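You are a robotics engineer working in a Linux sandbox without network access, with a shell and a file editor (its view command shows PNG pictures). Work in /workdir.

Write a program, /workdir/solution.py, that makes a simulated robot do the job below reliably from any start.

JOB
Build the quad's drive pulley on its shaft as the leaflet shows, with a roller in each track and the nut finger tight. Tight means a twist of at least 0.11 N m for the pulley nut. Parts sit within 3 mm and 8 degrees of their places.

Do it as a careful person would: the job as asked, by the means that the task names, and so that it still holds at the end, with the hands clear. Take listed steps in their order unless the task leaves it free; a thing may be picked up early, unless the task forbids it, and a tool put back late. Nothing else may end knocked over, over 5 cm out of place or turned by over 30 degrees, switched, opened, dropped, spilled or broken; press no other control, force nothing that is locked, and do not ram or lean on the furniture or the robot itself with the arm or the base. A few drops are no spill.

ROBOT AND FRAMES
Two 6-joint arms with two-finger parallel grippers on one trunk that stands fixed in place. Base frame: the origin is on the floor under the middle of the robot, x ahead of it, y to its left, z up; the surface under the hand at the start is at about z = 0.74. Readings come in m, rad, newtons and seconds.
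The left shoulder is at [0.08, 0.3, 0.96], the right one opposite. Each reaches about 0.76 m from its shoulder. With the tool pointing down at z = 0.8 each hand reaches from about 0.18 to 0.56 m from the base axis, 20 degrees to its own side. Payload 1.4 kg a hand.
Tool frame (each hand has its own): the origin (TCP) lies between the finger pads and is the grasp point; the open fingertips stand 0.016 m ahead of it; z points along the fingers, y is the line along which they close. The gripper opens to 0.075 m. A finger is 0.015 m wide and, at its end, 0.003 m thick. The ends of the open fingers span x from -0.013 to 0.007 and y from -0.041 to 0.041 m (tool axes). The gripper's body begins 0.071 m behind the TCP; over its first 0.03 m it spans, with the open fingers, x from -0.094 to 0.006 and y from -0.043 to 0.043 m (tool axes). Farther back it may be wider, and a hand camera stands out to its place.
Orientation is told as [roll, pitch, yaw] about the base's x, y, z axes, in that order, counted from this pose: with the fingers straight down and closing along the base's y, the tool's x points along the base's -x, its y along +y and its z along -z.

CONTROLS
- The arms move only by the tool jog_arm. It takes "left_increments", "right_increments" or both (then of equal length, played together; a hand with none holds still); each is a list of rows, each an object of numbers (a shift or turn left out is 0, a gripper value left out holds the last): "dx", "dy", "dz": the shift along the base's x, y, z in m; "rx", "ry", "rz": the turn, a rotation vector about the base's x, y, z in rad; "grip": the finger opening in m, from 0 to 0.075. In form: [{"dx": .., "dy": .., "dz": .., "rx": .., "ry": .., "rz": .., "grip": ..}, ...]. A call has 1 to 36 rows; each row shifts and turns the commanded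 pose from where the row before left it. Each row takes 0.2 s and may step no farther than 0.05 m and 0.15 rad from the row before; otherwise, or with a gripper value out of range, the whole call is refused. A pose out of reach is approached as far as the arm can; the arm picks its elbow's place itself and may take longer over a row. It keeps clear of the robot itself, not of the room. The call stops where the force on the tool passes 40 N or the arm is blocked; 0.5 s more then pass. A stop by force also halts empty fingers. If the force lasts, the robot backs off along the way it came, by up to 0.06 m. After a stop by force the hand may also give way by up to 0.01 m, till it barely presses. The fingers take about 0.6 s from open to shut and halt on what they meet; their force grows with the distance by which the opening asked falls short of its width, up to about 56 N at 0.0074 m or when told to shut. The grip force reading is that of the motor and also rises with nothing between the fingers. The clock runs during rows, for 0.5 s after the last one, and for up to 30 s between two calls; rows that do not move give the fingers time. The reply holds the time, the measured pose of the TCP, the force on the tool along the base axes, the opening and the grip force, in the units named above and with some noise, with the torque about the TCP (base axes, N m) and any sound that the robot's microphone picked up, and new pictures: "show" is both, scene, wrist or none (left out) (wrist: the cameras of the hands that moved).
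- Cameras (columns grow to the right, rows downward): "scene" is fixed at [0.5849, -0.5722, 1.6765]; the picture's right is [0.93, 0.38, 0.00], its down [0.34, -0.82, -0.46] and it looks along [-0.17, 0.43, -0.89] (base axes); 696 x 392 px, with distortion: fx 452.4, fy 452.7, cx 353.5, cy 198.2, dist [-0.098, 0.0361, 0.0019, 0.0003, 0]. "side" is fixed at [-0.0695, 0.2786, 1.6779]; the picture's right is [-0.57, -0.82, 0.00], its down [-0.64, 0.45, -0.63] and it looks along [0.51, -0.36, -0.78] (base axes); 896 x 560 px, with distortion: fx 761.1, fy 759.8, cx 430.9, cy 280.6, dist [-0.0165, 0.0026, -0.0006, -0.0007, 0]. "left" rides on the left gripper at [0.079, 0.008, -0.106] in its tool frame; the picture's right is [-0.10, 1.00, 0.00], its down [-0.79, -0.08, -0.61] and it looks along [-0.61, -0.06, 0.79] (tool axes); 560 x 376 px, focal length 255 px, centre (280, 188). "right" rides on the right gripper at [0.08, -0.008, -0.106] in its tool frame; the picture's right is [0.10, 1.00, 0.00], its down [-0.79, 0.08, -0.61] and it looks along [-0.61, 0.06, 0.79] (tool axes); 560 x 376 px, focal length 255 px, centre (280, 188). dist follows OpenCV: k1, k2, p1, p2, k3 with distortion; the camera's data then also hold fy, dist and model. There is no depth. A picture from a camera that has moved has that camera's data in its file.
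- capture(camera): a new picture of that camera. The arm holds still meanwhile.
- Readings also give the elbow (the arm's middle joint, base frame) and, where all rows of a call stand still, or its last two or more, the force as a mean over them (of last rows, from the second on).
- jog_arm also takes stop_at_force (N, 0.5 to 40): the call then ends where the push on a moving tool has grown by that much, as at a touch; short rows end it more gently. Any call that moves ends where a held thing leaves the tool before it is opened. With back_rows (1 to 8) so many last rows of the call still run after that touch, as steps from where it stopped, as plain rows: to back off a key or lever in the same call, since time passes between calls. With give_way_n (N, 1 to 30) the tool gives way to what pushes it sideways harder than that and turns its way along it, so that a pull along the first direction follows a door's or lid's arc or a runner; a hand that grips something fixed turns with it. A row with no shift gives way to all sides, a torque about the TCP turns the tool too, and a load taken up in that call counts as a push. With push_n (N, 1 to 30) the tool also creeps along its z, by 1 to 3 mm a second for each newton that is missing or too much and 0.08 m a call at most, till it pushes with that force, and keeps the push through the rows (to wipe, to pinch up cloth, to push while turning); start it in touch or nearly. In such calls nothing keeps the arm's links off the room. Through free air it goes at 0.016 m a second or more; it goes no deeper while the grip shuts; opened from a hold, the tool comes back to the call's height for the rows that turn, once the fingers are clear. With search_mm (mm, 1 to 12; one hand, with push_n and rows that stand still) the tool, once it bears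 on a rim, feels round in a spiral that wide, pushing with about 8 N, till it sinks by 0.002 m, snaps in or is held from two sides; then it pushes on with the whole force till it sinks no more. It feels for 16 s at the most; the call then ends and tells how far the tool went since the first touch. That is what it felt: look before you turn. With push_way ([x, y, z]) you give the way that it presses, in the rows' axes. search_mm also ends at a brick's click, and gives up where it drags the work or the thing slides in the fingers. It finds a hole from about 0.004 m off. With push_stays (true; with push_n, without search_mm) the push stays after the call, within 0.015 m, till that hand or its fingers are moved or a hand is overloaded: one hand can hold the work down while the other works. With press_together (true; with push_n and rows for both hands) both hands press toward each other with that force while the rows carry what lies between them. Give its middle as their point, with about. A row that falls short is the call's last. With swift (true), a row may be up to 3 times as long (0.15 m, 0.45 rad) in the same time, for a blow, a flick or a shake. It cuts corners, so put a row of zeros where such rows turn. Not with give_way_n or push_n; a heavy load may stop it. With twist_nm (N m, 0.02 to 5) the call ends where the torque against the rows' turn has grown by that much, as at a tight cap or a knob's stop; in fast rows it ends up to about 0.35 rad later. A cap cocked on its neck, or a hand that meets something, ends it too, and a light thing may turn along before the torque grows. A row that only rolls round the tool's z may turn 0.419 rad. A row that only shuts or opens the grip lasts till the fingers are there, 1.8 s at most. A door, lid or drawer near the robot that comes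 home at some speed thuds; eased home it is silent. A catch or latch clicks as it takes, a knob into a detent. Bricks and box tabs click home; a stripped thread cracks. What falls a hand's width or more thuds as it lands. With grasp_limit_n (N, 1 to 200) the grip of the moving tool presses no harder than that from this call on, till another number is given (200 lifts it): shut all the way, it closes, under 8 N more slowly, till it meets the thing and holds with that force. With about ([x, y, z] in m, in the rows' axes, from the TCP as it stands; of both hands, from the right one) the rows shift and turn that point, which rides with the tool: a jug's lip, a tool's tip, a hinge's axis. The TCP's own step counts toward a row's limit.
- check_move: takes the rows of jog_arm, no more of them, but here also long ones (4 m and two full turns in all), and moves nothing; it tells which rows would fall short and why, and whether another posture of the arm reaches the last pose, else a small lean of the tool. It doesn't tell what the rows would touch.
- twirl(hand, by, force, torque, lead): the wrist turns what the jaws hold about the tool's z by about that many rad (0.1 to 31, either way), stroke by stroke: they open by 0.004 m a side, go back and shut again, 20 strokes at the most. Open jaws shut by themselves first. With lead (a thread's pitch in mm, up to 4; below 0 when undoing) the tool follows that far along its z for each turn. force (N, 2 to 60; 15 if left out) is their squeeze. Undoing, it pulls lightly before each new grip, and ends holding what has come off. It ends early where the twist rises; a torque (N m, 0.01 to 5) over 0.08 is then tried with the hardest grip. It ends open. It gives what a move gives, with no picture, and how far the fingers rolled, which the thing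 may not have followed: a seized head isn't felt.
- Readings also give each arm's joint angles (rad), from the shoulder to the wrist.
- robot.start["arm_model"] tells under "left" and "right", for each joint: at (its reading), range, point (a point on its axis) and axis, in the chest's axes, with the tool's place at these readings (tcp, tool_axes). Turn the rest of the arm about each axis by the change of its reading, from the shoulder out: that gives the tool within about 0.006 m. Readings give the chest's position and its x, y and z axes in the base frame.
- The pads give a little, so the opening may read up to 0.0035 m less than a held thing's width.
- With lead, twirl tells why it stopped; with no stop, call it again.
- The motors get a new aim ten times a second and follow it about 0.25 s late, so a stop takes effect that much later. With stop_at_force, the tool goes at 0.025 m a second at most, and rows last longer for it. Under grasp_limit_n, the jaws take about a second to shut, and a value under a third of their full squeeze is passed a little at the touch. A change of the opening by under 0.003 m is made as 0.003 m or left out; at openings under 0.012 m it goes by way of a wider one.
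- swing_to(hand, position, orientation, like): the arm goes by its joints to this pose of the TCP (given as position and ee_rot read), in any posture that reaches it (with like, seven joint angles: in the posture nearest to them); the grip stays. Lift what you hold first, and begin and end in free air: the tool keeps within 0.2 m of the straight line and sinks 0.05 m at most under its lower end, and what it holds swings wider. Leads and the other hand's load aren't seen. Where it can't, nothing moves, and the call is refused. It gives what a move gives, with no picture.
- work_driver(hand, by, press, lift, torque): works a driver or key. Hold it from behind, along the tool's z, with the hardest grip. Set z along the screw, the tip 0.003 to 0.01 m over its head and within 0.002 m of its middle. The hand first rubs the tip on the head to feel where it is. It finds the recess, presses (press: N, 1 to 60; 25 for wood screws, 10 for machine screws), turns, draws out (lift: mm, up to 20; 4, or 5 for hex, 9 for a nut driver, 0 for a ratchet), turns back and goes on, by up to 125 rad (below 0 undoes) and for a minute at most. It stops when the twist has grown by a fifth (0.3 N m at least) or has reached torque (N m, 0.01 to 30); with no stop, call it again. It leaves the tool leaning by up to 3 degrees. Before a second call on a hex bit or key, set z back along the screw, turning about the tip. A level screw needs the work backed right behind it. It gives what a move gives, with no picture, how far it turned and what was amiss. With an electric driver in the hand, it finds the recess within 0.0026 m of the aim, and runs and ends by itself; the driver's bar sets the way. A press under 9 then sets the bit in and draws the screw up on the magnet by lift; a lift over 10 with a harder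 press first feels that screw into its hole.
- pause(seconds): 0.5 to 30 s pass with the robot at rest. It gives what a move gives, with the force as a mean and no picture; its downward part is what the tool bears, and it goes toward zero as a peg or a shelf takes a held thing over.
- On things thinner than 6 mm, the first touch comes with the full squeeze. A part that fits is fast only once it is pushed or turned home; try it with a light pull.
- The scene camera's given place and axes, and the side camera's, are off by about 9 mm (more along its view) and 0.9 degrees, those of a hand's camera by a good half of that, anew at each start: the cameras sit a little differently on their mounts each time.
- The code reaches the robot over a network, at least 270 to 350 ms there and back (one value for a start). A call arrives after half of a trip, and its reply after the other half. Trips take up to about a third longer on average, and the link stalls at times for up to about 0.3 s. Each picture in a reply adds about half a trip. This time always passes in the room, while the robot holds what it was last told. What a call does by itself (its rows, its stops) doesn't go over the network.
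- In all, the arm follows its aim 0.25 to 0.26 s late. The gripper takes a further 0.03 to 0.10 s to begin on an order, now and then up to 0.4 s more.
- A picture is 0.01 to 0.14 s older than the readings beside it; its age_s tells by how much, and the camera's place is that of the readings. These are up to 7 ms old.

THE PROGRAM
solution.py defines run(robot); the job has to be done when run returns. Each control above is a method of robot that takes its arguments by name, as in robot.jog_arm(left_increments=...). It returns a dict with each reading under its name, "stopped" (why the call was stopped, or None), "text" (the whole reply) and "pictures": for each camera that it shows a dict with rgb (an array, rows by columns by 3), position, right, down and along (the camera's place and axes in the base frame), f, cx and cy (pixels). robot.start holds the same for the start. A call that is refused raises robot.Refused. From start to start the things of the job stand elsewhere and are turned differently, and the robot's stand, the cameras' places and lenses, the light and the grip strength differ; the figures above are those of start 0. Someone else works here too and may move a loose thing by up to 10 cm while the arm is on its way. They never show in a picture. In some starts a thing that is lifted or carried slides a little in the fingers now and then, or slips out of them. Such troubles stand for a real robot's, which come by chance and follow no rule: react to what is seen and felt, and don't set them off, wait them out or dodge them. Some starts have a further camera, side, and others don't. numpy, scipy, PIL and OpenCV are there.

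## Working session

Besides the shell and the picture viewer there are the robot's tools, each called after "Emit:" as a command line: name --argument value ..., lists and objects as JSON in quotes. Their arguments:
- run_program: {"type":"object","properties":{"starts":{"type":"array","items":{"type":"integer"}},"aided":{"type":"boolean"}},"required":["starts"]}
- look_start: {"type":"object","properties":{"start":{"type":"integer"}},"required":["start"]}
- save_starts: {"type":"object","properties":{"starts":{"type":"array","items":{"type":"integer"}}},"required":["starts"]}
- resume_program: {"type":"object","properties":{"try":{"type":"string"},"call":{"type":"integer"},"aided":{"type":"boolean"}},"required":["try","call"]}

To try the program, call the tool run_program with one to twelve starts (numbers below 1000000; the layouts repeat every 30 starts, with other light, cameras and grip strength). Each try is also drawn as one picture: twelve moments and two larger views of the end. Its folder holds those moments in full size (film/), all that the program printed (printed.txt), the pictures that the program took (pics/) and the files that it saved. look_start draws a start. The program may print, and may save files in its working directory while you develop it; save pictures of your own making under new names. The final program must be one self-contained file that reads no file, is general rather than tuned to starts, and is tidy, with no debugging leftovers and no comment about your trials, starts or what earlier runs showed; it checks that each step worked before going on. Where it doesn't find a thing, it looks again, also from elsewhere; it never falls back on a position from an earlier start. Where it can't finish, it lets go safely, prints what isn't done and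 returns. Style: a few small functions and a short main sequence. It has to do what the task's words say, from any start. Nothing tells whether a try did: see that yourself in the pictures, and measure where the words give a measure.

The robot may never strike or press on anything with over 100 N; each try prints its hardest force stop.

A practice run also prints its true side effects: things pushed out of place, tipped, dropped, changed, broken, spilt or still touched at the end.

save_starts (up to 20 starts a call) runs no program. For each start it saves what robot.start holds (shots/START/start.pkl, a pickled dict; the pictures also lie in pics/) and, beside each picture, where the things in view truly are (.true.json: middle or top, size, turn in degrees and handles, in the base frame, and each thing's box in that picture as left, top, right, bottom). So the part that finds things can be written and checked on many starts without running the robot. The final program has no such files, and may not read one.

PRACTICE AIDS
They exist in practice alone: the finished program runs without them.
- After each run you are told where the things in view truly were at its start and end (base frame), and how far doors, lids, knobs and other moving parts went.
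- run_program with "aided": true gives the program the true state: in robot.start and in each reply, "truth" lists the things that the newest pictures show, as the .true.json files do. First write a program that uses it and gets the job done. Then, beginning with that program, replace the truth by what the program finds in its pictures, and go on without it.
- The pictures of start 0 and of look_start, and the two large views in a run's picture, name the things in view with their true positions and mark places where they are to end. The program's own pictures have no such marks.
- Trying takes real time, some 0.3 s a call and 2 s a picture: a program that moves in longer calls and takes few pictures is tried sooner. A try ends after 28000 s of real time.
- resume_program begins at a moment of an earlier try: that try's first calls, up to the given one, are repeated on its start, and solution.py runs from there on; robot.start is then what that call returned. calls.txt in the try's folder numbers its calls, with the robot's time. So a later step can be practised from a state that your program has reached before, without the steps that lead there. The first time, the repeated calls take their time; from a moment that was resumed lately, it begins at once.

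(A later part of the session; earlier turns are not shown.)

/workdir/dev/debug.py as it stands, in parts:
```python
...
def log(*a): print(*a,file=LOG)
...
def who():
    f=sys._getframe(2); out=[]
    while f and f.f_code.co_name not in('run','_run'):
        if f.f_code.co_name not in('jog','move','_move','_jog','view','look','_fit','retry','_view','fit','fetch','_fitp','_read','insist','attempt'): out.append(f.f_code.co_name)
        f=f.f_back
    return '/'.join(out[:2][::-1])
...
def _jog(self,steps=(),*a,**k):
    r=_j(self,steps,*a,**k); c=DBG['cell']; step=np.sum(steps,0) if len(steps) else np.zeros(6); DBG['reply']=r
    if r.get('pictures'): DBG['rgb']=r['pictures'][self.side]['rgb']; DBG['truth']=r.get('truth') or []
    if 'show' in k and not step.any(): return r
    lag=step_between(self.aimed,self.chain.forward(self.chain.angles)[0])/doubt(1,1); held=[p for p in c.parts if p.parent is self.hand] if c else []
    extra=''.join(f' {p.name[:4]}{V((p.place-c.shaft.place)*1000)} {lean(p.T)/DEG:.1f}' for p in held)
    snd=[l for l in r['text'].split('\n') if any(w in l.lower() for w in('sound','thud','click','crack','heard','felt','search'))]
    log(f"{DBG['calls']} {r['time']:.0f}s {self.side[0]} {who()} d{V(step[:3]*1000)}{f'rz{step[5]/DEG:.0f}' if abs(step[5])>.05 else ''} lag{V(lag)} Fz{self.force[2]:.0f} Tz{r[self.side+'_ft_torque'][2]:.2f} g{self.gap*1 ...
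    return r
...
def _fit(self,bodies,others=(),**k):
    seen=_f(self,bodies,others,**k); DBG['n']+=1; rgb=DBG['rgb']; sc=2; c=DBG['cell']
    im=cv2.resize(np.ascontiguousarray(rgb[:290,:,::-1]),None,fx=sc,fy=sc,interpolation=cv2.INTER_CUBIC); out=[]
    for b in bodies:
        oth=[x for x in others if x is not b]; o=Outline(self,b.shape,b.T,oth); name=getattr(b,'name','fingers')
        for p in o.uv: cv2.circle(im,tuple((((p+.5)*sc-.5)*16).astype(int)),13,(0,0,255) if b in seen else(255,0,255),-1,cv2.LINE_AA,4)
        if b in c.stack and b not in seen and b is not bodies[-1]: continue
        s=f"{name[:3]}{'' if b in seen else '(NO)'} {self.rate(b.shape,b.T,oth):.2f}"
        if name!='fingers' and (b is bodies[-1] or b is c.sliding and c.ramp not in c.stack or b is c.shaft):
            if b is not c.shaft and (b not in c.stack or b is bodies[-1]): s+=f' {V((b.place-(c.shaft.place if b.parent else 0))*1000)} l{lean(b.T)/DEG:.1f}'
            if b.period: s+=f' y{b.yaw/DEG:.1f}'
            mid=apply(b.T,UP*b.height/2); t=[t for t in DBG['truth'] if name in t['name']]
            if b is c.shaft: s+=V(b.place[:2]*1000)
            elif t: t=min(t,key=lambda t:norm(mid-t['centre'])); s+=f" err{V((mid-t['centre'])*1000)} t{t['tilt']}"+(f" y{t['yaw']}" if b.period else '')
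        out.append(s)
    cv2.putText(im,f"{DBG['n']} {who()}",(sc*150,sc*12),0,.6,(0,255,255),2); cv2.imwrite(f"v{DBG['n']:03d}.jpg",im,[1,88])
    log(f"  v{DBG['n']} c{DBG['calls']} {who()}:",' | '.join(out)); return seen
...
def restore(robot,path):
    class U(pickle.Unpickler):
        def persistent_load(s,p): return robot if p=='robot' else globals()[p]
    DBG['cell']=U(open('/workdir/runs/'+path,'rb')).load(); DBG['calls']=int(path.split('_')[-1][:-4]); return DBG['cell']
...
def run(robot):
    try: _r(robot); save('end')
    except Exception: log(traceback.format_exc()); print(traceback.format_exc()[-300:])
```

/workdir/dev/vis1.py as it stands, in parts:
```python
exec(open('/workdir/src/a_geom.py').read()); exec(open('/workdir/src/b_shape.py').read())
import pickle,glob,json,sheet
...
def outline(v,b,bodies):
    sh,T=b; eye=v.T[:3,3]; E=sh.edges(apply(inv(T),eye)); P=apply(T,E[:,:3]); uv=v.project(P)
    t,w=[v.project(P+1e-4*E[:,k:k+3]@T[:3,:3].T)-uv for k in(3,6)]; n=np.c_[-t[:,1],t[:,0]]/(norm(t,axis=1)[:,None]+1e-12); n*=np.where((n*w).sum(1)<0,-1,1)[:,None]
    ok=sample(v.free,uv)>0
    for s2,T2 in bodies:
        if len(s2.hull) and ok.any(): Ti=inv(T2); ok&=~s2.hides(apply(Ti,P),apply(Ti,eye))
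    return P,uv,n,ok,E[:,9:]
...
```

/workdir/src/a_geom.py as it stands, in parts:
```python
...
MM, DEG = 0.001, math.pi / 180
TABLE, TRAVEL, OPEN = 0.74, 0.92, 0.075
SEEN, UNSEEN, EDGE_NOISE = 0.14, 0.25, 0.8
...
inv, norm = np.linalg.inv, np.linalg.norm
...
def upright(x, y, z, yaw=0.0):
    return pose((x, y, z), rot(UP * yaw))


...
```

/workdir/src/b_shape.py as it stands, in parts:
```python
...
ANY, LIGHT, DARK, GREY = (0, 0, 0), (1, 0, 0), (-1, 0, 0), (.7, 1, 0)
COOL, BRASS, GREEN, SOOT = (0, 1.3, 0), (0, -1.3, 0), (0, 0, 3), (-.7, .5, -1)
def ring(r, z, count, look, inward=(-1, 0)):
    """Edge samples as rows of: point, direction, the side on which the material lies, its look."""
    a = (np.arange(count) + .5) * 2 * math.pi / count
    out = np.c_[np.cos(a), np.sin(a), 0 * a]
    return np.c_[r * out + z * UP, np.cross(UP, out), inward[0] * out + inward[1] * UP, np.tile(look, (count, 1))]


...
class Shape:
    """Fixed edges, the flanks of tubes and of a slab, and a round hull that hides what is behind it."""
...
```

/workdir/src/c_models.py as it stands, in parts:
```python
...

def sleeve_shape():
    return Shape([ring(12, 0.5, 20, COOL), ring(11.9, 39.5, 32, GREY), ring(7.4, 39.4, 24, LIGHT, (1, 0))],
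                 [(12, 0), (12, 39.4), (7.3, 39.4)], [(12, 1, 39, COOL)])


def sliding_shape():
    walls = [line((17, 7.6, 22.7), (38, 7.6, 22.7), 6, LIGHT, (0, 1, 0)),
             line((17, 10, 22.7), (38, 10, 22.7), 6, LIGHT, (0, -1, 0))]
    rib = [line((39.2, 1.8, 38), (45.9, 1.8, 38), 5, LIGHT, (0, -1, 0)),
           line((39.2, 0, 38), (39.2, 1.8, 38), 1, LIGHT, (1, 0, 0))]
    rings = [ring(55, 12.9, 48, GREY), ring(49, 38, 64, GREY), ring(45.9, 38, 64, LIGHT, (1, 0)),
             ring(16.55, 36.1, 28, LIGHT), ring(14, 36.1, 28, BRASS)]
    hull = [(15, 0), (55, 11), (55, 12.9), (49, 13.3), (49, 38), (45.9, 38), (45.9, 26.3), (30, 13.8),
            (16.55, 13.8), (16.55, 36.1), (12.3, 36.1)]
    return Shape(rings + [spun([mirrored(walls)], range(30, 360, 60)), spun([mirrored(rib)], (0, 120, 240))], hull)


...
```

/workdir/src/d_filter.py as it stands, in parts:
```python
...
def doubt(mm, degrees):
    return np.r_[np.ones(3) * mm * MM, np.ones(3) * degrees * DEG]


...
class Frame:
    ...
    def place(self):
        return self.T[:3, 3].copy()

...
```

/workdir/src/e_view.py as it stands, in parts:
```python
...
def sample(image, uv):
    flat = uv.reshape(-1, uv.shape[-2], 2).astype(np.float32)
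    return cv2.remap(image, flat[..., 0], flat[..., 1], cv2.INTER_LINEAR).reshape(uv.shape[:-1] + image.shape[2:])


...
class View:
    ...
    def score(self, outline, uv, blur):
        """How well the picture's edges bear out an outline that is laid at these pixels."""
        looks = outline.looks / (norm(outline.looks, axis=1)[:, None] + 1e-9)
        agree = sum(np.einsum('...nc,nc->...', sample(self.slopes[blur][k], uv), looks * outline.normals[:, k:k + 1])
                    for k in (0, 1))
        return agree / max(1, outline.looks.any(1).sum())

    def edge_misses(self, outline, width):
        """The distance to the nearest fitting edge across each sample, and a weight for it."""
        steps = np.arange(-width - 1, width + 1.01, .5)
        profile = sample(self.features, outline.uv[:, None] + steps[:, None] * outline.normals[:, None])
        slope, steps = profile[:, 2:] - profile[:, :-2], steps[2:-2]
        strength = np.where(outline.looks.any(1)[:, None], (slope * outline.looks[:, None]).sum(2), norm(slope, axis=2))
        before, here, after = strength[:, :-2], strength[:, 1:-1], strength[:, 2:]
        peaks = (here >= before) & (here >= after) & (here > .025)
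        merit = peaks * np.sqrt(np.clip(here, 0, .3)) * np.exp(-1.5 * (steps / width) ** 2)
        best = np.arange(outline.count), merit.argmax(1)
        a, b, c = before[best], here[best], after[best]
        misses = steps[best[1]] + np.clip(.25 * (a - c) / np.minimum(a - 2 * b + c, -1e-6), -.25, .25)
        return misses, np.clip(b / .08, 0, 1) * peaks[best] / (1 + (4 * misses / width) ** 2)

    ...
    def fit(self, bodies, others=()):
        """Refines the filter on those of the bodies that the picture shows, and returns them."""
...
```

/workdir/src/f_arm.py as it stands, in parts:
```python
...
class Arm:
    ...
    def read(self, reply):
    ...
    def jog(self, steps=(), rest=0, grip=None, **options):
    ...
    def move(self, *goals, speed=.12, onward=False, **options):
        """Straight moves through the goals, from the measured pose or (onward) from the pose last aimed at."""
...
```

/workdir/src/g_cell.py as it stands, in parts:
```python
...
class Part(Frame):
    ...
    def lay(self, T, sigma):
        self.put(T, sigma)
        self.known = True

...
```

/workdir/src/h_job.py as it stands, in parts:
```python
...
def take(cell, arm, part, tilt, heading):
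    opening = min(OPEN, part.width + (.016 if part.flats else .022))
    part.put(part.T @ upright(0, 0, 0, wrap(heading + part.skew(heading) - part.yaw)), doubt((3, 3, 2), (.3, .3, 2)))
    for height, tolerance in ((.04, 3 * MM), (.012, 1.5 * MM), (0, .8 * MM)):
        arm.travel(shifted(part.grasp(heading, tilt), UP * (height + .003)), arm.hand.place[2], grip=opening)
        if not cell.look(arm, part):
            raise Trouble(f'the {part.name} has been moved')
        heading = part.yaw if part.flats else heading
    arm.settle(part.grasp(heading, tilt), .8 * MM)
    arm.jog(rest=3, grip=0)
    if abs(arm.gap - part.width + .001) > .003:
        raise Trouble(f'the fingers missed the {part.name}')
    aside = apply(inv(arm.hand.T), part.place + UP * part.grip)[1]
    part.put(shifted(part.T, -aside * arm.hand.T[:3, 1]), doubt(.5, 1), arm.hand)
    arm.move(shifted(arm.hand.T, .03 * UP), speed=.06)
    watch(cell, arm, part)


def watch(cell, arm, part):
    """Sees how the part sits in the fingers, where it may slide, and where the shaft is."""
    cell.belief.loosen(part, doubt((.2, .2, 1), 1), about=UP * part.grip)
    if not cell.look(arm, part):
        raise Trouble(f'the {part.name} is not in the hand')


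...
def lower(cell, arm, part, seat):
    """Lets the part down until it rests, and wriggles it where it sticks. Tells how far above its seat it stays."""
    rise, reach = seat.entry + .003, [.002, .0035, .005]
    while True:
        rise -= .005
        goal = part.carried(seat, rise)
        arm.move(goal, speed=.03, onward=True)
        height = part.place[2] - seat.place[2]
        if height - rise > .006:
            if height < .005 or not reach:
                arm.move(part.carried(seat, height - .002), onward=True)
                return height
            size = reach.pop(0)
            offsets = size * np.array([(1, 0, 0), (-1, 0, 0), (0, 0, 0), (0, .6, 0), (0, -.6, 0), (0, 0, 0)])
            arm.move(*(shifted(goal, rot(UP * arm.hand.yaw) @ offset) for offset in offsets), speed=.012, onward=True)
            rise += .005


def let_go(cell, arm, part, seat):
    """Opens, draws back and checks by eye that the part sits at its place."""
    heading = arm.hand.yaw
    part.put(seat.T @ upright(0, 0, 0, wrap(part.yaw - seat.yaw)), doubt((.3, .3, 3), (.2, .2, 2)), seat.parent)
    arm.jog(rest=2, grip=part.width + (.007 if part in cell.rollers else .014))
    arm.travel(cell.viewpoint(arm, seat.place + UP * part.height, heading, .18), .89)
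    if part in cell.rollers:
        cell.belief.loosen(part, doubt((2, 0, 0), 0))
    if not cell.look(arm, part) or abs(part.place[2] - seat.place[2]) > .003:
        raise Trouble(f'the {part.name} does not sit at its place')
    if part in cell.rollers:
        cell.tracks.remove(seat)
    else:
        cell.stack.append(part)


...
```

```bash
cd /workdir && sed -n '/SAVED sleeve/,$p' runs/014*/log.txt | grep -v '^  File\|^    ' | cut -c1-200
```

```text
SAVED sleeve 72
73 104s l inspect/travel d[-0.1 0.0 23.7] lag[0.5 1.6 -2.6 0.2 0.4 0.1] Fz-2 Tz0.08 g43.2 
74 107s l inspect/travel d[80.5 234.7 2.1]rz35 lag[-0.1 -1.7 2.9 -0.2 -0.1 -0.5] Fz-4 Tz-0.03 g43.2 
75 108s l inspect/travel d[0.9 2.1 -50.6] lag[0.9 -0.6 1.3 0.2 0.0 -0.1] Fz1 Tz-0.01 g43.2 
  v20 c76 inspect: sle 0.37 [577.3 355.9 740.0] l0.1 err[-3.7 9.9 0.0] t0
PLAN sleeve [577.3 355.9 740.0] left [30.0 6.2 -29.3]
77 111s l take/travel d[23.5 4.4 1.3] lag[0.4 0.7 -4.2 -0.2 0.3 0.2] Fz0 Tz0.08 g43.2 
78 112s l take/travel d[-0.3 -0.7 -45.8] lag[0.1 0.0 5.8 0.4 -0.6 0.1] Fz1 Tz-0.01 g46.2 
  v21 c79 take: sle 0.40 [576.2 355.5 741.7] l0.1 err[-4.9 9.4 1.7] t0
80 114s l take/travel d[-1.3 -0.7 -31.9] lag[-0.4 1.0 -1.6 0.2 0.4 0.2] Fz1 Tz0.02 g46.2 
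  v22 c81 take: sle 0.39 [576.0 355.4 742.1] l0.2 err[-5.0 9.4 2.1] t0
82 116s l take/travel d[0.1 -0.6 -10.0] lag[0.9 -0.0 1.3 -0.3 -0.4 -0.2] Fz1 Tz0.03 g46.2 
  v23 c83 take: sle 0.37 [576.0 355.5 742.2] l0.2 err[-5.0 9.5 2.2] t0
84 119s l take/settle d[-0.9 0.4 -4.1] lag[-0.3 -1.0 -0.9 0.2 -0.1 0.0] Fz0 Tz-0.03 g46.2 
85 120s l take/settle d[0.4 1.0 0.9] lag[0.0 1.2 0.4 0.1 -0.1 0.2] Fz-0 Tz0.04 g46.2 
86 121s l take/settle d[-0.0 -1.2 -0.4] lag[-0.4 -0.1 -0.2 -0.3 0.1 -0.3] Fz1 Tz0.03 g46.2 
87 122s l take d[0.0 0.0 0.0] lag[-0.6 -0.4 -0.2 -0.3 0.3 -0.2] Fz1 Tz0.01 g23.1 
88 124s l take d[-0.0 -0.0 30.1] lag[-6.4 -1.2 -11.9 -0.2 1.6 -0.1] Fz-3 Tz0.02 g23.1 slee[71.4 248.3 20.4] 1.5 
  v24 c89 take/watch: sle 0.43 [71.1 248.0 21.0] l2.3 err[-5.1 8.5 2.9] t2
90 127s l bring/travel d[-0.2 -0.0 128.3] lag[2.9 -0.3 -0.4 -0.0 0.0 -0.0] Fz-5 Tz-0.02 g23.1 slee[74.0 247.8 149.0] 2.3 
91 130s l bring/travel d[-78.9 -246.8 0.6]rz-35 lag[-0.3 3.8 3.2 -0.1 0.0 0.6] Fz1 Tz-0.01 g23.1 slee[-0.3 3.8 152.7] 0.2 
  v25 c92 bring/watch: sha 0.42[497.0 105.4] | fin 0.58 | sle 0.29 [-0.3 4.3 152.2] l1.1 err[-2.5 6.0 2.2] t1
93 132s l bring d[0.6 -5.0 -5.0] lag[1.0 0.2 4.3 -0.4 -0.5 -0.1] Fz-3 Tz0.04 g23.1 slee[1.3 -0.2 151.6] 0.6 
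  v26 c94 bring/watch: sha 0.42[496.9 105.4] | fin 0.67 | sle 0.32 [1.9 -0.3 152.2] l1.5 err[-2.6 6.4 3.1] t0
95 134s l bring d[-1.0 -0.4 -12.9] lag[-0.4 -0.0 -0.6 0.2 0.1 -0.1] Fz-2 Tz-0.04 g23.1 slee[-0.5 0.0 138.8] 0.2 
  v27 c96 bring/watch: sha 0.43[496.9 105.5] | fin 0.54 | sle 0.33 [0.1 -0.7 139.5] l1.3 err[-2.3 6.1 3.4] t1
97 137s l bring d[0.6 0.0 -7.2] lag[-0.5 -0.1 -0.3 -0.3 -0.1 -0.3] Fz-1 Tz0.02 g23.1 slee[-0.4 -0.4 132.0] 0.3 
  v28 c98 bring/watch: sha 0.43[496.9 105.5] | fin 0.54 | sle 0.32 [0.4 -0.8 132.1] l1.3 err[-1.9 5.0 3.1] t3
99 139s l bring d[0.1 -0.0 -4.9] lag[0.6 -0.2 -0.3 0.4 0.0 0.0] Fz-2 Tz-0.02 g23.1 slee[0.6 0.1 127.1] 0.4 
100 140s l bring d[-0.5 0.2 -2.7] lag[1.6 1.0 1.2 0.2 -0.1 0.2] Fz0 Tz-0.02 g23.1 slee[1.7 1.1 125.6] 0.2 
101 141s l lower d[0.0 0.0 -5.0] lag[1.1 -0.1 2.4 0.2 -0.2 0.0] Fz-0 Tz-0.05 g23.1 slee[1.3 0.0 121.7] 0.3 
102 142s l lower d[0.0 0.0 -5.0] lag[0.9 0.2 2.3 0.1 -0.2 -0.1] Fz0 Tz-0.02 g23.1 slee[1.0 0.3 116.6] 0.2 
103 143s l lower d[0.0 0.0 -5.0] lag[0.3 0.4 1.9 0.1 -0.1 -0.1] Fz-1 Tz0.00 g23.1 slee[0.3 0.5 111.2] 0.2 
104 144s l lower d[0.0 0.0 -5.0] lag[0.5 -0.8 2.7 0.2 -0.2 -0.1] Fz2 Tz-0.04 g23.1 slee[0.6 -0.7 107.0] 0.3 
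105 145s l lower d[0.0 0.0 -5.0] lag[0.6 1.0 3.0 0.1 -0.2 0.1] Fz-2 Tz0.03 g23.1 slee[0.7 1.0 102.3] 0.2 
106 146s l lower d[0.0 0.0 -5.0] lag[0.6 -0.0 2.3 0.1 -0.1 -0.1] Fz0 Tz-0.04 g23.1 slee[0.7 0.1 96.6] 0.2 
107 147s l lower d[0.0 0.0 -5.0] lag[-0.3 -0.8 2.5 0.1 -0.2 -0.1] Fz-1 Tz-0.05 g23.1 slee[-0.2 -0.8 91.8] 0.2 
108 148s l lower d[0.0 0.0 -5.0] lag[0.3 1.0 4.2 0.1 -0.2 0.0] Fz5 Tz0.02 g23.1 slee[0.4 1.0 88.6] 0.2 
109 150s l lower d[0.0 0.0 -5.0] lag[-0.4 -0.7 8.8 0.1 -0.2 -0.1] Fz6 Tz-0.01 g23.1 slee[-0.2 -0.7 88.1] 0.2 
110 152s l lower d[0.0 0.0 -0.0] lag[-0.3 0.3 8.2 -0.1 -0.5 0.0] Fz2 Tz-0.04 g23.1 slee[0.1 0.2 87.5] 0.5 
111 153s l lower d[0.0 0.0 -0.0] lag[-0.3 0.2 8.2 -0.1 -0.5 0.0] Fz2 Tz0.02 g23.1 slee[0.1 0.2 87.5] 0.5 
112 156s l lower d[-0.0 0.0 -0.0] lag[-0.7 0.1 6.2 -0.2 -0.4 -0.0] Fz-2 Tz-0.01 g23.1 slee[-0.4 0.0 85.4] 0.4 
113 157s l lower d[0.0 0.0 -0.0] lag[-0.5 0.5 6.2 -0.2 -0.4 0.1] Fz1 Tz0.02 g23.1 slee[-0.2 0.4 85.4] 0.5 
114 161s l lower d[0.0 0.0 -0.0] lag[-1.1 0.1 0.4 -0.0 0.0 0.1] Fz-1 Tz-0.03 g23.1 slee[-1.1 0.1 79.7] 0.0 
115 162s l lower d[0.0 0.0 -0.0] lag[-1.0 0.5 0.3 -0.0 0.0 0.1] Fz-1 Tz0.01 g23.1 slee[-1.0 0.5 79.6] 0.0 
116 164s l lower d[0.0 -0.0 -5.0] lag[-0.6 1.0 5.2 0.0 0.1 0.3] Fz2 Tz0.04 g23.1 slee[-0.6 1.1 79.5] 0.1 
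117 164s l lower d[0.0 -0.0 -5.0] lag[-0.9 0.2 8.7 -0.0 -0.0 0.1] Fz3 Tz0.03 g23.1 slee[-0.9 0.2 78.0] 0.1 
118 166s l lower d[-0.0 0.0 6.7] lag[-0.9 0.1 2.7 0.0 -0.1 0.1] Fz-1 Tz0.03 g23.1 slee[-0.8 0.2 78.7] 0.1 
TROUBLE the sleeve sticks 
Traceback (most recent call last):
<run_path>.Trouble: the sleeve sticks
```

```bash
cd /workdir && dev/vs '014*' "(220,30,350,210)" 5 1.4 24 25 26 27 28; ls runs/014*/film
```

```text
00_0s.png
01_13s.png
02_34s.png
03_46s.png
04_59s.png
05_75s.png
06_86s.png
07_102s.png
08_114s.png
09_130s.png
10_153s.png
11_166s.png
```

View /workdir/tmp/a.png

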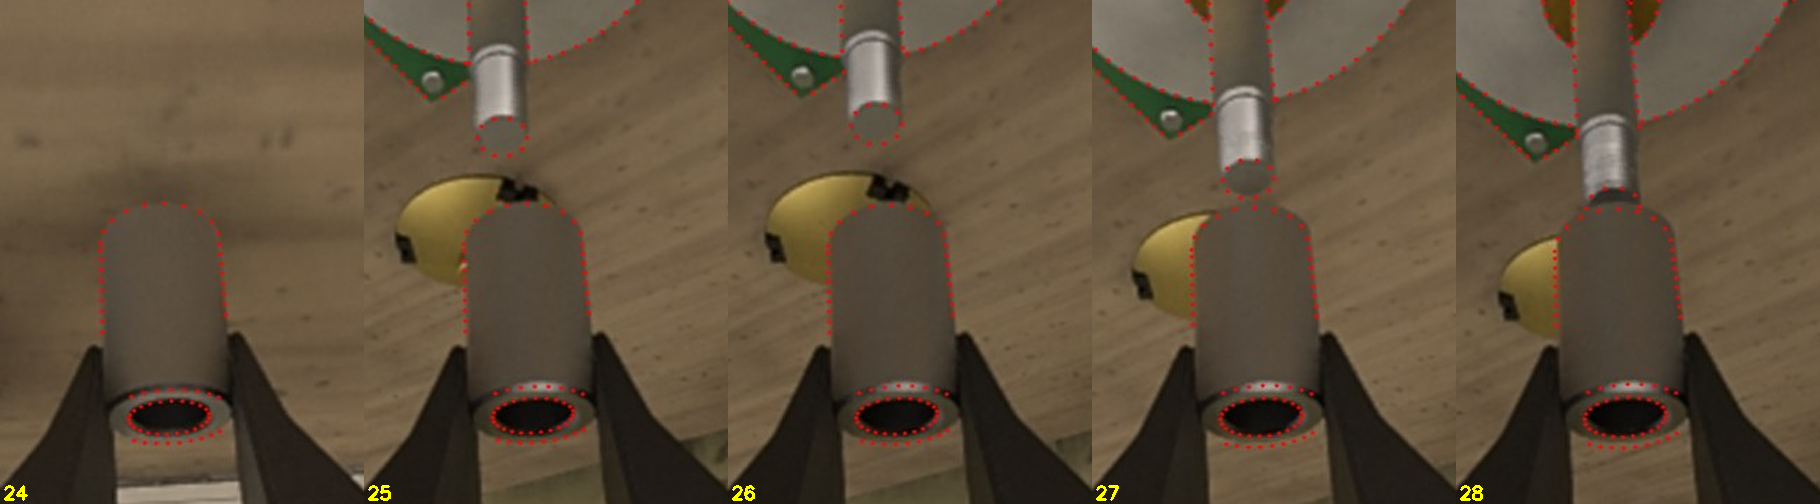

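```bash
cd /workdir && cat > dev/ed.py <<'EOF'
def sub(f,a,b,n=1):
    f='/workdir/'+(f if '/' in f else 'src/'+f); s=open(f).read(); assert a in s,(f,a); open(f,'w').write(s.replace(a,b) if n==0 else s.replace(a,b,n))
def between(f,a,b,new):
    f='/workdir/'+(f if '/' in f else 'src/'+f); s=open(f).read(); i=s.index(a); j=s.index(b,i) if b else len(s); open(f,'w').write(s[:i]+new+s[j:])
EOF
PYTHONPATH=dev python - <<'EOF'
from ed import *
sub('h_job.py',"doubt((.2, .2, 1), 1), about","doubt((.2, .2, 1), part.radius / .06), about")
sub('h_job.py',"doubt(.5, 1), arm.hand","doubt(.5, .3), arm.hand")
sub('h_job.py',"arm.move(goal, speed=.03, onward=True)","arm.move(goal, speed=.03, onward=True, grasp_limit_n=200 if rise > seat.entry - .012 else 12)")
sub('h_job.py',"""    arm.jog(rest=3, grip=0)
    if abs""","""    arm.jog(rest=3, grip=0, grasp_limit_n=200)
    if abs""")
sub('h_job.py',"""    arm.jog(rest=3, grip=0)
    start""","""    arm.jog(rest=3, grip=0, grasp_limit_n=200)
    start""")
sub('dev/debug.py',"g{self.gap*1000:.1f}{extra}","g{self.gap*1000:.1f}/{r[self.side+'_gripper_force']:.0f}{extra}")
sub('dev/debug.py',"    cv2.putText(im,f\"{DBG['n']}","    if 'take' in who() or 'watch' in who() or 'let_go' in who(): pickle.dump(dict(who=who(),png=cv2.imencode('.png',rgb)[1],cam=self.camera.T,f=self.focal,c=self.centre,free=np.packbits(self.free),table=[a.table_colour for a in c.arms if a.camera is self.camera][0],name=bodies[-1].name,T=bodies[-1].T,all=[(b.name,b.T) for b in others],truth=DBG['truth']),open(f\"d{DBG['n']:03d}.pkl\",'wb'))\n    cv2.putText(im,f\"{DBG['n']}")
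sub('dev/debug.py',"print(traceback.format_exc()[-300:])","print(traceback.format_exc().split('\\n')[-2])")
EOF
dev/mk
```

```text
1068 solution.py
```

Emit:
run_program --starts '[4]' --aided true

```text
start 4: the program ran to its end; ended at 176 s after 128 calls; force stops 0; side effects: none; picture: runs/015_start4/film.png
truly, at the start (base frame, m): finned sheave middle [0.341, 0.144, 0.755], turned 167.0 degrees; pulley sleeve middle [0.581, 0.346, 0.76], turned 115.0 degrees; sliding sheave middle [0.614, 0.235, 0.759], turned -114.0 degrees; roller weight middle [0.455, -0.031, 0.757], turned 0.0 degrees; roller weight middle [0.455, -0.075, 0.757], turned 0.0 degrees; roller weight middle [0.455, -0.119, 0.757], turned 0.0 degrees; roller weight middle [0.499, -0.031, 0.757], turned 0.0 degrees; roller weight middle [0.499, -0.075, 0.757], turned 0.0 degrees; roller weight middle [0.499, -0.119, 0.757], turned 0.0 degrees; ramp plate middle [0.642, -0.013, 0.752], turned -32.0 degrees; pulley washer middle [0.468, -0.197, 0.758], turned -90.0 degrees; pulley nut middle [0.468, -0.253, 0.761], turned -90.0 degrees
truly, at the end (base frame, m): finned sheave middle [0.498, 0.1, 0.777], turned 167.0 degrees; pulley sleeve middle [0.498, 0.099, 0.812], turned 81.0 degrees; sliding sheave middle [0.614, 0.235, 0.759], turned -114.0 degrees; roller weight middle [0.455, -0.031, 0.757], turned 0.0 degrees; roller weight middle [0.455, -0.075, 0.757], turned 0.0 degrees; roller weight middle [0.455, -0.119, 0.757], turned 0.0 degrees; roller weight middle [0.499, -0.031, 0.757], turned 0.0 degrees; roller weight middle [0.499, -0.075, 0.757], turned 0.0 degrees; roller weight middle [0.499, -0.119, 0.757], turned 0.0 degrees; ramp plate middle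 [0.642, -0.013, 0.752], turned -32.0 degrees; pulley washer middle [0.468, -0.197, 0.758], turned -90.0 degrees; pulley nut middle [0.468, -0.253, 0.761], turned -90.0 degrees; pulley leaflet middle [0.837, 0.322, 0.873], turned -87.0 degrees
<run_path>.Trouble: the sleeve does not sit at its place
```

```bash
cd /workdir && sed -n '/SAVED sleeve/,$p' runs/015*/log.txt | grep -v '^  File\|^    ' | cut -c1-200 | tail -n +20 | grep -v ' bring d' | awk '!/ lower / || NR%2==0 || /slee.*(5|6)[0-9]\.[0-9]\]/'; dev/vs '015*' "(140,0,430,215)" 2 1.2 28 29
```

```text
  v24 c96 take/watch: sle 0.40 [74.9 250.1 25.1] l1.0 err[-4.5 9.3 4.0] t1
97 140s l bring/travel d[0.0 0.0 124.2] lag[0.8 0.1 -1.8 -0.0 0.1 -0.0] Fz-4 Tz0.06 g23.1/57 slee[75.5 250.1 147.6] 1.1 
98 143s l bring/travel d[-79.6 -248.7 2.0]rz-35 lag[0.9 3.4 6.6 -0.1 -0.3 0.5] Fz-3 Tz-0.07 g23.1/56 slee[0.9 3.3 156.2] 0.3 
  v25 c99 bring/watch: sha 0.38[497.2 105.2] | fin 0.59 | sle 0.29 [1.4 3.7 155.5] l0.2 err[-2.4 5.9 2.4] t0
  v26 c101 bring/watch: sha 0.40[497.2 105.2] | fin 0.57 | sle 0.29 [1.6 1.1 151.2] l0.3 err[-2.4 6.4 2.1] t1
  v27 c103 bring/watch: sha 0.40[497.1 105.2] | fin 0.53 | sle 0.27 [-0.7 -0.2 137.5] l0.0 err[-1.5 6.0 2.4] t0
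  v28 c105 bring/watch: sha 0.40[497.1 105.2] | fin 0.53 | sle 0.28 [1.4 -1.3 133.7] l0.3 err[-1.5 6.0 1.6] t1
108 154s l lower d[0.0 0.0 -5.0] lag[0.3 0.0 -0.5 -0.1 0.2 0.2] Fz-1 Tz0.02 g23.1/57 slee[0.1 -0.1 118.8] 0.2 
110 157s l lower d[0.0 0.0 -5.0] lag[0.4 -0.6 0.9 -0.2 0.0 0.2] Fz-0 Tz-0.05 g23.8/14 slee[0.4 -0.8 110.2] 0.3 
112 159s l lower d[0.0 0.0 -5.0] lag[-0.3 -0.0 3.5 -0.3 0.0 0.2] Fz3 Tz-0.01 g23.8/15 slee[-0.3 -0.2 102.8] 0.3 
114 161s l lower d[0.0 0.0 -5.0] lag[-0.3 -0.4 1.8 -0.2 -0.2 0.3] Fz-0 Tz0.03 g23.8/14 slee[-0.1 -0.5 91.1] 0.3 
116 163s l lower d[0.0 0.0 -5.0] lag[-0.8 -0.3 0.9 -0.1 -0.2 0.3] Fz-1 Tz-0.02 g23.8/15 slee[-0.6 -0.4 80.2] 0.2 
118 165s l lower d[0.0 0.0 -5.0] lag[-0.6 -0.3 1.8 -0.1 -0.2 0.3] Fz-0 Tz-0.04 g23.8/15 slee[-0.5 -0.3 71.1] 0.2 
119 166s l lower d[0.0 0.0 -5.0] lag[-0.9 -0.8 1.7 -0.2 -0.2 0.2] Fz0 Tz-0.03 g23.8/14 slee[-0.7 -0.9 66.0] 0.3 
120 167s l lower d[0.0 0.0 -5.0] lag[-0.8 -0.2 1.5 -0.2 -0.1 0.2] Fz1 Tz-0.02 g23.8/15 slee[-0.7 -0.3 60.8] 0.2 
121 168s l lower d[0.0 0.0 -5.0] lag[-0.6 -0.5 1.7 -0.2 -0.1 0.2] Fz1 Tz-0.01 g23.8/14 slee[-0.5 -0.6 56.0] 0.2 
122 169s l lower d[0.0 0.0 -5.0] lag[-0.7 -0.4 4.8 -0.2 -0.1 0.2] Fz4 Tz-0.02 g23.8/14 slee[-0.6 -0.5 54.1] 0.2 
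123 170s l lower d[0.0 0.0 -5.0] lag[-0.6 -0.3 9.4 -0.2 -0.1 0.2] Fz6 Tz-0.01 g23.8/14 slee[-0.5 -0.4 53.7] 0.2 
124 171s l lower d[0.0 0.0 7.4] lag[-0.7 -0.3 2.8 -0.2 -0.1 0.2] Fz1 Tz0.00 g23.8/14 slee[-0.6 -0.4 54.5] 0.2 
125 172s l let_go d[0.0 0.0 0.0] lag[-0.7 -0.2 2.7 -0.2 -0.1 0.3] Fz1 Tz-0.01 g37.6/0 
126 174s l let_go/travel d[0.0 -0.0 56.3] lag[2.1 -0.3 -4.7 -0.1 -0.3 -0.0] Fz-2 Tz0.00 g37.6/0 
127 175s l let_go/travel d[2.3 -4.0 15.8] lag[0.4 -0.7 5.0 -0.4 -0.7 -0.2] Fz-3 Tz0.01 g37.6/0 
  v29 c128 let_go: sha 0.48[497.1 105.2] | fin 0.60 | sle(NO) 0.10 [-0.0 0.0 52.0] l0.0 err[-0.9 6.2 -0.1] t0
TROUBLE the sleeve does not sit at its place let_go
Traceback (most recent call last):
<run_path>.Trouble: the sleeve does not sit at its place
```

View /workdir/tmp/a.png

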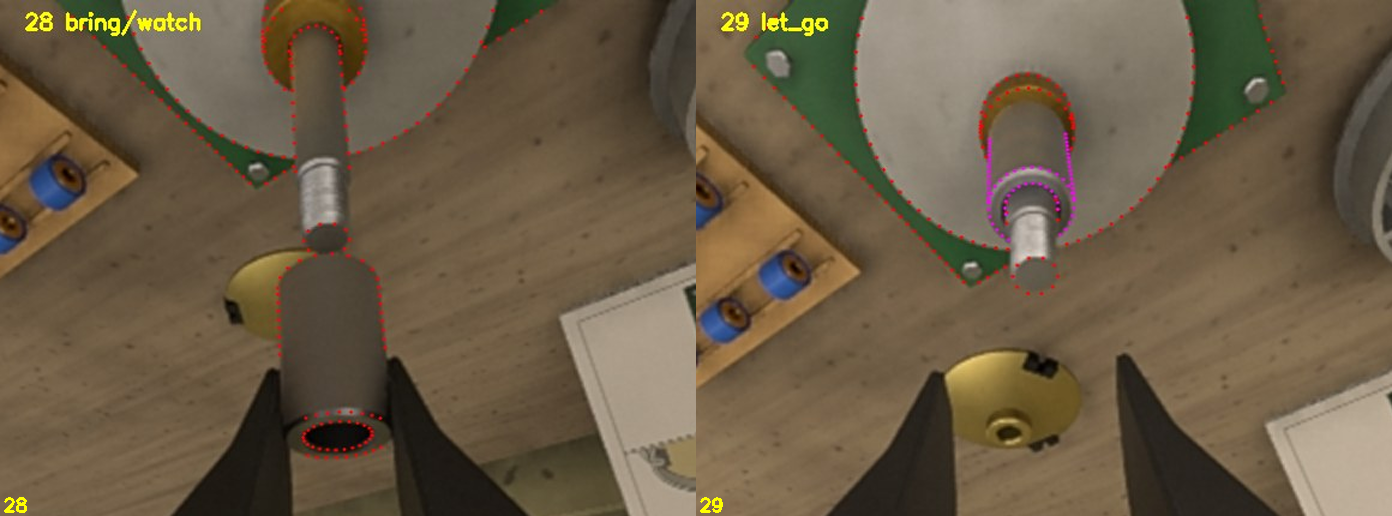

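```bash
cd /workdir && PYTHONPATH=dev python - <<'EOF'
from ed import *
between('e_view.py',"        looks = outline.looks /","    def edge_misses",'''        looks = outline.looks / (norm(outline.looks, axis=1)[:, None] + 1e-9)
        across = sum(sample(self.slopes[blur][k], uv) * outline.normals[:, k:k + 1].astype(np.float32) for k in (0, 1))
        agree, unsigned = np.einsum('...nc,nc->...', across, looks), ~outline.looks.any(1)
        return (agree + (norm(across[..., unsigned, :], axis=-1) - .05).sum(-1)) / outline.count

''')
between('c_models.py','def sleeve_shape','def sliding_shape','''def sleeve_shape(flank=COOL, top=GREY):
    return Shape([ring(11.8, 0.5, 20, flank), ring(11.9, 39, 32, top), ring(7.4, 39.4, 24, LIGHT, (1, 0))],
                 [(12, 0), (12, 39.4), (7.3, 39.4)], [(12, 1, 39, flank)])


''')
sub('h_job.py',"""    if part in cell.rollers:
        cell.belief.loosen""","""    if part is cell.sleeve:
        part.shape = sleeve_shape(ANY, ANY)
    if part in cell.rollers:
        cell.belief.loosen""")
EOF
cat > dev/res.py <<'EOF'
def _r(robot):
    cell=restore(robot,RES); todo=cell.parts[1:-1][FIRST:]
    tray=cell.rollers[0].T if cell.rollers[0].parent is None else upright(.47,cell.shaft.place[1]-.175,.748)
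    for part in todo:
        if part in cell.rollers: part.lay(tray,doubt(20,0))
        fit(cell,part)
EOF
cat > dev/rs <<'EOF'
#!/bin/bash
# rs run tag [extra] : build a resume program
cd /workdir; d=$(basename runs/$1_*); n=$(grep "SAVED $2" runs/$d/log.txt | sed -n "${4:-1}p" | awk '{print $NF}')
(echo "RES='$d/cell_$n.pkl'; FIRST=$3"; cat ${5:-dev/res.py}) > tmp/extra.py; dev/mk tmp/extra.py; echo $d $n; sed -n "${n}p" runs/$d/calls.txt
EOF
chmod +x dev/rs; dev/rs 015 sleeve 1
```

```text
1077 solution.py
015_start4 78
78 114.7 s jog_arm
```

Emit:
resume_program --try "015_start4" --call 78 --aided true

```text
start 4: the program ran to its end; ended at 296 s after 136 calls; force stops 0; side effects: none; picture: runs/016_start4/film.png
truly, at the start (base frame, m): finned sheave middle [0.341, 0.144, 0.755], turned 167.0 degrees; pulley sleeve middle [0.581, 0.346, 0.76], turned 115.0 degrees; sliding sheave middle [0.614, 0.235, 0.759], turned -114.0 degrees; roller weight middle [0.455, -0.031, 0.757], turned 0.0 degrees; roller weight middle [0.455, -0.075, 0.757], turned 0.0 degrees; roller weight middle [0.455, -0.119, 0.757], turned 0.0 degrees; roller weight middle [0.499, -0.031, 0.757], turned 0.0 degrees; roller weight middle [0.499, -0.075, 0.757], turned 0.0 degrees; roller weight middle [0.499, -0.119, 0.757], turned 0.0 degrees; ramp plate middle [0.642, -0.013, 0.752], turned -32.0 degrees; pulley washer middle [0.468, -0.197, 0.758], turned -90.0 degrees; pulley nut middle [0.468, -0.253, 0.761], turned -90.0 degrees
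truly, at the end (base frame, m): finned sheave middle [0.498, 0.1, 0.777], turned 167.0 degrees; pulley sleeve middle [0.498, 0.099, 0.812], turned 81.0 degrees; sliding sheave middle [0.499, 0.099, 0.811], turned -135.0 degrees; roller weight middle [0.455, -0.031, 0.757], turned 0.0 degrees; roller weight middle [0.455, -0.075, 0.757], turned 0.0 degrees; roller weight middle [0.455, -0.119, 0.757], turned 0.0 degrees; roller weight middle [0.499, -0.031, 0.757], turned 0.0 degrees; roller weight middle [0.499, -0.075, 0.757], turned 0.0 degrees; roller weight middle [0.479, 0.08, 0.815], turned -135.0 degrees; ramp plate middle [0.642, -0.013, 0.752], turned -32.0 degrees; pulley washer middle [0.468, -0.197, 0.758], turned -90.0 degrees; pulley nut middle [0.468, -0.253, 0.761], turned -90.0 degrees
<run_path>.Trouble: a pose is out of reach
```

```bash
cd /workdir && cat > dev/lg <<'EOF'
#!/bin/bash
# lg run from-pattern [to-pattern]
sed -n "/$2/,${3:+/$3/}${3:-\$}p" /workdir/runs/$1*/log.txt 2>/dev/null
EOF
cat > dev/lg <<'EOF'
#!/bin/bash
f=$(ls -d /workdir/runs/$1*)/log.txt
if [ -n "$3" ]; then sed -n "/$2/,/$3/p" $f; else sed -n "/$2/,\$p" $f; fi | grep -v '^    \|Traceback' | cut -c1-210
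EOF
chmod +x dev/lg; dev/lg 016 'SAVED slid' 'SAVED roll' | grep -v '^[0-9]'; dev/lg 016 'SAVED roll' | grep -v 'travel'
```

```text
SAVED sliding sheave 125
  v11 c128 _r/inspect: sha 0.31[496.7 105.7] | fin 0.59 | sle 0.46 | sli 0.46 [610.6 242.4 740.4] l0.2 y37.0 err[-3.5 7.4 0.4] t0 y-114.0
PLAN sliding sheave [610.6 242.4 740.4] left [30.0 -6.0 -27.1]
  v12 c131 _r/take: sli 0.58 [610.2 243.0 742.5] l0.2 y37.1 err[-3.9 8.0 2.5] t0 y-114.0
  v13 c133 _r/take: sli 0.52 [610.1 243.0 742.5] l0.3 y37.1 err[-4.0 8.0 2.5] t0 y-114.0
  v14 c135 _r/take: sli 0.49 [610.1 243.0 742.5] l0.3 y37.1 err[-3.9 8.1 2.5] t0 y-114.0
  v15 c139 take/watch: sha 0.00[497.1 105.0] | sli 0.51 [94.8 140.9 3.7] l3.4 y36.9 err[-4.0 8.9 2.5] t4 y-114.0
  v16 c142 bring/watch: sha 0.00[497.0 105.1] | fin 0.54 | sle 0.44 | sli 0.48 [25.3 87.9 141.5] l1.5 y27.1 err[-3.2 5.9 1.4] t2 y-124.0
  v17 c144 bring/watch: fin 0.55 | sle 0.37 | sli 0.47 [-0.6 3.6 146.7] l0.3 y15.8 err[-2.7 5.8 1.6] t1 y-135.0
  v18 c146 bring/watch: sle 0.41 | sli 0.48 [1.8 -0.8 143.4] l0.8 y15.6 err[-2.7 6.4 2.3] t1 y-135.0
  v19 c148 bring/watch: fin 0.59 | sle 0.00 | sli 0.47 [0.2 -0.2 137.8] l0.2 y15.5 err[-2.1 6.0 1.7] t0 y-135.0
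  v20 c171 _r/let_go: sha 0.44[496.5 105.3] | sle 0.41 | sli 0.61 [-0.3 -0.1 54.3] l0.0 y15.5 err[-1.8 6.2 2.2] t0 y-135.0
SAVED roller 171
SAVED roller 171
  v21 c176 _r/inspect: sha 0.28[496.7 105.7] | fin 0.31 | sle 0.00 | sli 0.37 y15.6 err[-1.3 6.4 1.7] t0 y-135.0 | rol 0.77 [503.3 -116.9 745.4] l0.1 y-0.6 err[4.3 2.1 -2.6] t90 y0.0
PLAN roller [503.3 -116.9 745.4] right [30.0 -0.6 45.6]
  v22 c179 _r/take: rol 0.74 [505.5 -118.4 747.2] l0.1 y-0.4 err[6.5 0.6 -0.8] t90 y0.0
  v23 c181 _r/take: rol 0.68 [505.2 -118.2 747.9] l0.1 y-0.4 err[6.2 0.8 -0.1] t90 y0.0
  v24 c183 _r/take: rol 0.67 [505.0 -118.0 748.3] l0.1 y-0.4 err[6.0 1.0 0.3] t90 y0.0
184 253s r take/settle d[-0.1 1.7 -1.1] lag[2.1 -0.8 0.4 0.1 -0.4 -0.1] Fz0 Tz-0.10 g30.0/0 
185 254s r take/settle d[-2.1 0.8 -0.4] lag[-0.8 -0.4 -1.6 0.0 0.2 0.1] Fz1 Tz0.02 g30.0/0 
186 256s r take/settle d[0.8 0.4 1.6] lag[-0.0 0.1 -0.2 -0.1 0.1 0.1] Fz-0 Tz-0.01 g30.0/0 
187 257s r _r/take d[0.0 0.0 0.0] lag[-0.1 0.4 -0.1 -0.1 0.1 0.1] Fz0 Tz-0.01 g12.5/58 
188 259s r _r/take d[0.2 0.1 29.8] lag[-1.4 -0.2 -4.2 -0.1 0.2 0.1] Fz-2 Tz0.03 g12.5/57 roll[6.7 -223.8 34.2] 0.3 
  v25 c189 take/watch: rol 0.41 [6.7 -223.8 34.3] l0.3 y-0.3 err[5.5 3.2 1.2] t90 y-7.0
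  v26 c192 bring/watch: sha 0.00[496.9 105.9] | fin 0.00 | sle 0.35 | sli 0.52 y15.7 err[-1.1 6.4 1.4] t0 y-135.0 | rol 0.36 [-18.3 -17.4 145.6] l0.4 y45.1 err[0.5 7.5 0.5] t90 y39.0
193 267s r _r/bring d[-1.5 -3.6 -43.3] lag[-1.1 0.9 -4.0 -0.4 0.2 0.2] Fz-0 Tz0.01 g12.5/57 roll[-20.8 -20.3 98.5] 0.3 
  v27 c194 bring/watch: sha 0.33[496.9 106.0] | fin 0.49 | sli 0.41 y15.7 err[-1.1 6.5 1.3] t0 y-135.0 | rol 0.48 [-22.1 -19.9 97.0] l0.4 y45.9 err[0.9 8.2 -0.1] t90 y41.0
195 269s r _r/bring d[2.3 -0.9 -2.8] lag[-0.8 0.3 2.0 -0.1 0.2 0.2] Fz-2 Tz-0.03 g12.5/57 roll[-20.6 -20.4 96.2] 0.3 
  v28 c196 bring/watch: sha 0.36[496.9 106.0] | fin 0.49 | sli 0.42 y15.6 err[-1.2 6.4 1.4] t0 y-135.0 | rol 0.44 [-20.4 -20.1 97.0] l0.3 y45.9 err[0.5 7.9 -0.2] t90 y45.0
197 272s r _r/bring d[0.6 -0.7 -9.6] lag[0.3 1.0 1.2 0.2 -0.2 0.1] Fz1 Tz-0.01 g12.5/57 roll[-19.2 -19.6 88.7] 0.2 
  v29 c198 bring/watch: sha 0.33[496.8 106.0] | fin 0.47 | sli 0.39 y15.6 err[-1.2 6.4 1.4] t0 y-135.0 | rol 0.44 [-19.6 -19.7 89.2] l0.2 y45.8 err[0.2 8.2 0.1] t90 y45.0
199 274s r _r/bring d[-0.0 -0.8 -6.8] lag[0.4 1.1 2.9 0.4 -0.4 -0.0] Fz1 Tz0.03 g12.5/57 roll[-19.1 -19.4 85.3] 0.4 
200 275s r _r/bring d[-0.5 -1.1 -5.9] lag[-0.0 -0.0 -2.1 -0.0 0.1 -0.0] Fz0 Tz-0.04 g12.5/57 roll[-19.7 -20.8 77.3] 0.2 
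201 276s r _r/lower d[-0.1 0.1 -5.0] lag[0.3 0.2 -0.3 0.2 -0.1 -0.0] Fz1 Tz-0.01 g12.5/57 roll[-19.3 -20.4 74.1] 0.1 
202 277s r _r/lower d[-0.0 0.0 -5.0] lag[-0.1 -0.4 -0.2 0.1 -0.0 -0.0] Fz1 Tz0.00 g12.5/57 roll[-19.7 -21.1 69.2] 0.1 
203 278s r _r/lower d[-0.0 0.0 -5.0] lag[2.0 1.1 4.0 0.5 -0.5 -0.0] Fz2 Tz-0.04 g12.5/57 roll[-17.5 -19.3 68.5] 0.5 
204 280s r _r/lower d[-0.0 0.0 -5.0] lag[2.2 1.4 8.5 0.6 -0.4 -0.0] Fz3 Tz-0.02 g13.2/14 roll[-17.3 -18.9 68.0] 0.6 
205 281s r _r/lower d[0.0 0.0 6.6] lag[2.2 1.4 2.5 0.6 -0.4 -0.0] Fz1 Tz-0.04 g13.2/14 roll[-17.3 -18.9 68.6] 0.6 
206 282s r _r/let_go d[0.0 0.0 0.0] lag[2.0 1.2 2.0 0.7 -0.2 -0.0] Fz0 Tz-0.03 g21.1/0 
  v30 c209 _r/let_go: sha 0.32[496.8 105.7] | fin 0.50 | sle 0.31 | sli 0.43 y15.6 err[-2.3 6.1 1.4] t0 y-135.0 | rol 0.70 [-19.4 -20.2 68.2] l0.1 y45.6 err[-1.6 5.6 2.1] t90 y-135.0
SAVED roller 209
  v31 c212 _r/inspect: sha 0.25[496.6 105.5] | fin 0.38 | sle 0.35 | sli 0.36 y15.6 err[-2.5 5.9 1.3] t0 y-135.0 | rol 0.62 [500.5 -26.0 747.5] l0.0 y-0.0 err[1.5 5.0 -0.5] t90 y0.0
PLAN roller [500.5 -26.0 747.5] left [30.0 -0.0 -14.4]
  File "solution.py", line 1069, in run
  File "solution.py", line 1077, in _r
  File "solution.py", line 1065, in _fitp
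  File "solution.py", line 980, in fit
  File "solution.py", line 971, in fetch
  File "solution.py", line 863, in take
  File "solution.py", line 610, in move
<run_path>.Trouble: a pose is out of reach
```

```bash
cd /workdir && PYTHONPATH=dev python - <<'EOF'
from ed import *
sub('h_job.py',"UP * (height + .003)), arm.hand.place[2], grip=opening)","UP * (height + .003)), grip=opening)")
sub('h_job.py',"doubt((3, 3, 2), (.3, .3, 2)))","doubt((5, 5, 3), (.3, .3, 2)))")
sub('a_geom.py',"0.74, 0.92, 0.075","0.74, 0.90, 0.075")
sub('h_job.py',", .18), .89)",", .18))",0)
EOF
dev/rs 016 roller 4 2
```

```text
1077 solution.py
016_start4 209
209 286.2 s jog_arm
```

Emit:
resume_program --try "016_start4" --call 209 --aided true

```text
start 4: the program ran to its end; ended at 322 s after 23 calls; force stops 0; side effects: cv roller is still touched; picture: runs/017_start4/film.png
truly, at the start (base frame, m): finned sheave middle [0.341, 0.144, 0.755], turned 167.0 degrees; pulley sleeve middle [0.581, 0.346, 0.76], turned 115.0 degrees; sliding sheave middle [0.614, 0.235, 0.759], turned -114.0 degrees; roller weight middle [0.455, -0.031, 0.757], turned 0.0 degrees; roller weight middle [0.455, -0.075, 0.757], turned 0.0 degrees; roller weight middle [0.455, -0.119, 0.757], turned 0.0 degrees; roller weight middle [0.499, -0.031, 0.757], turned 0.0 degrees; roller weight middle [0.499, -0.075, 0.757], turned 0.0 degrees; roller weight middle [0.499, -0.119, 0.757], turned 0.0 degrees; ramp plate middle [0.642, -0.013, 0.752], turned -32.0 degrees; pulley washer middle [0.468, -0.197, 0.758], turned -90.0 degrees; pulley nut middle [0.468, -0.253, 0.761], turned -90.0 degrees
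truly, at the end (base frame, m): finned sheave middle [0.498, 0.1, 0.777], turned 167.0 degrees; pulley sleeve middle [0.498, 0.099, 0.812], turned 81.0 degrees; sliding sheave middle [0.499, 0.099, 0.811], turned -135.0 degrees; roller weight middle [0.455, -0.031, 0.757], turned 0.0 degrees; roller weight middle [0.455, -0.075, 0.757], turned 0.0 degrees; roller weight middle [0.455, -0.119, 0.757], turned 0.0 degrees; roller weight middle [0.499, -0.031, 0.757], turned 0.0 degrees; roller weight middle [0.467, 0.106, 0.855], turned -20.0 degrees; roller weight middle [0.479, 0.08, 0.815], turned -135.0 degrees; ramp plate middle [0.642, -0.013, 0.752], turned -32.0 degrees; pulley washer middle [0.468, -0.197, 0.758], turned -90.0 degrees; pulley nut middle [0.468, -0.253, 0.761], turned -90.0 degrees; pulley leaflet middle [0.837, 0.322, 0.873], turned -87.0 degrees
<run_path>.Trouble: the roller is not in the hand
```

```bash
cd /workdir && dev/lg 017 'SAVED' | grep  'PLAN\|TROU\|SAVED\|let_go:\|turn_sheave\|Error\|line'
```

```text
SAVED roller 209
PLAN roller [502.3 -70.1 746.4] left [35.0 -0.2 -14.3]
TROUBLE the roller is not in the hand bring/watch
  File "solution.py", line 1069, in run
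  File "solution.py", line 1077, in _r
  File "solution.py", line 1065, in _fitp
  File "solution.py", line 981, in fit
  File "solution.py", line 894, in bring
  File "solution.py", line 881, in watch
```

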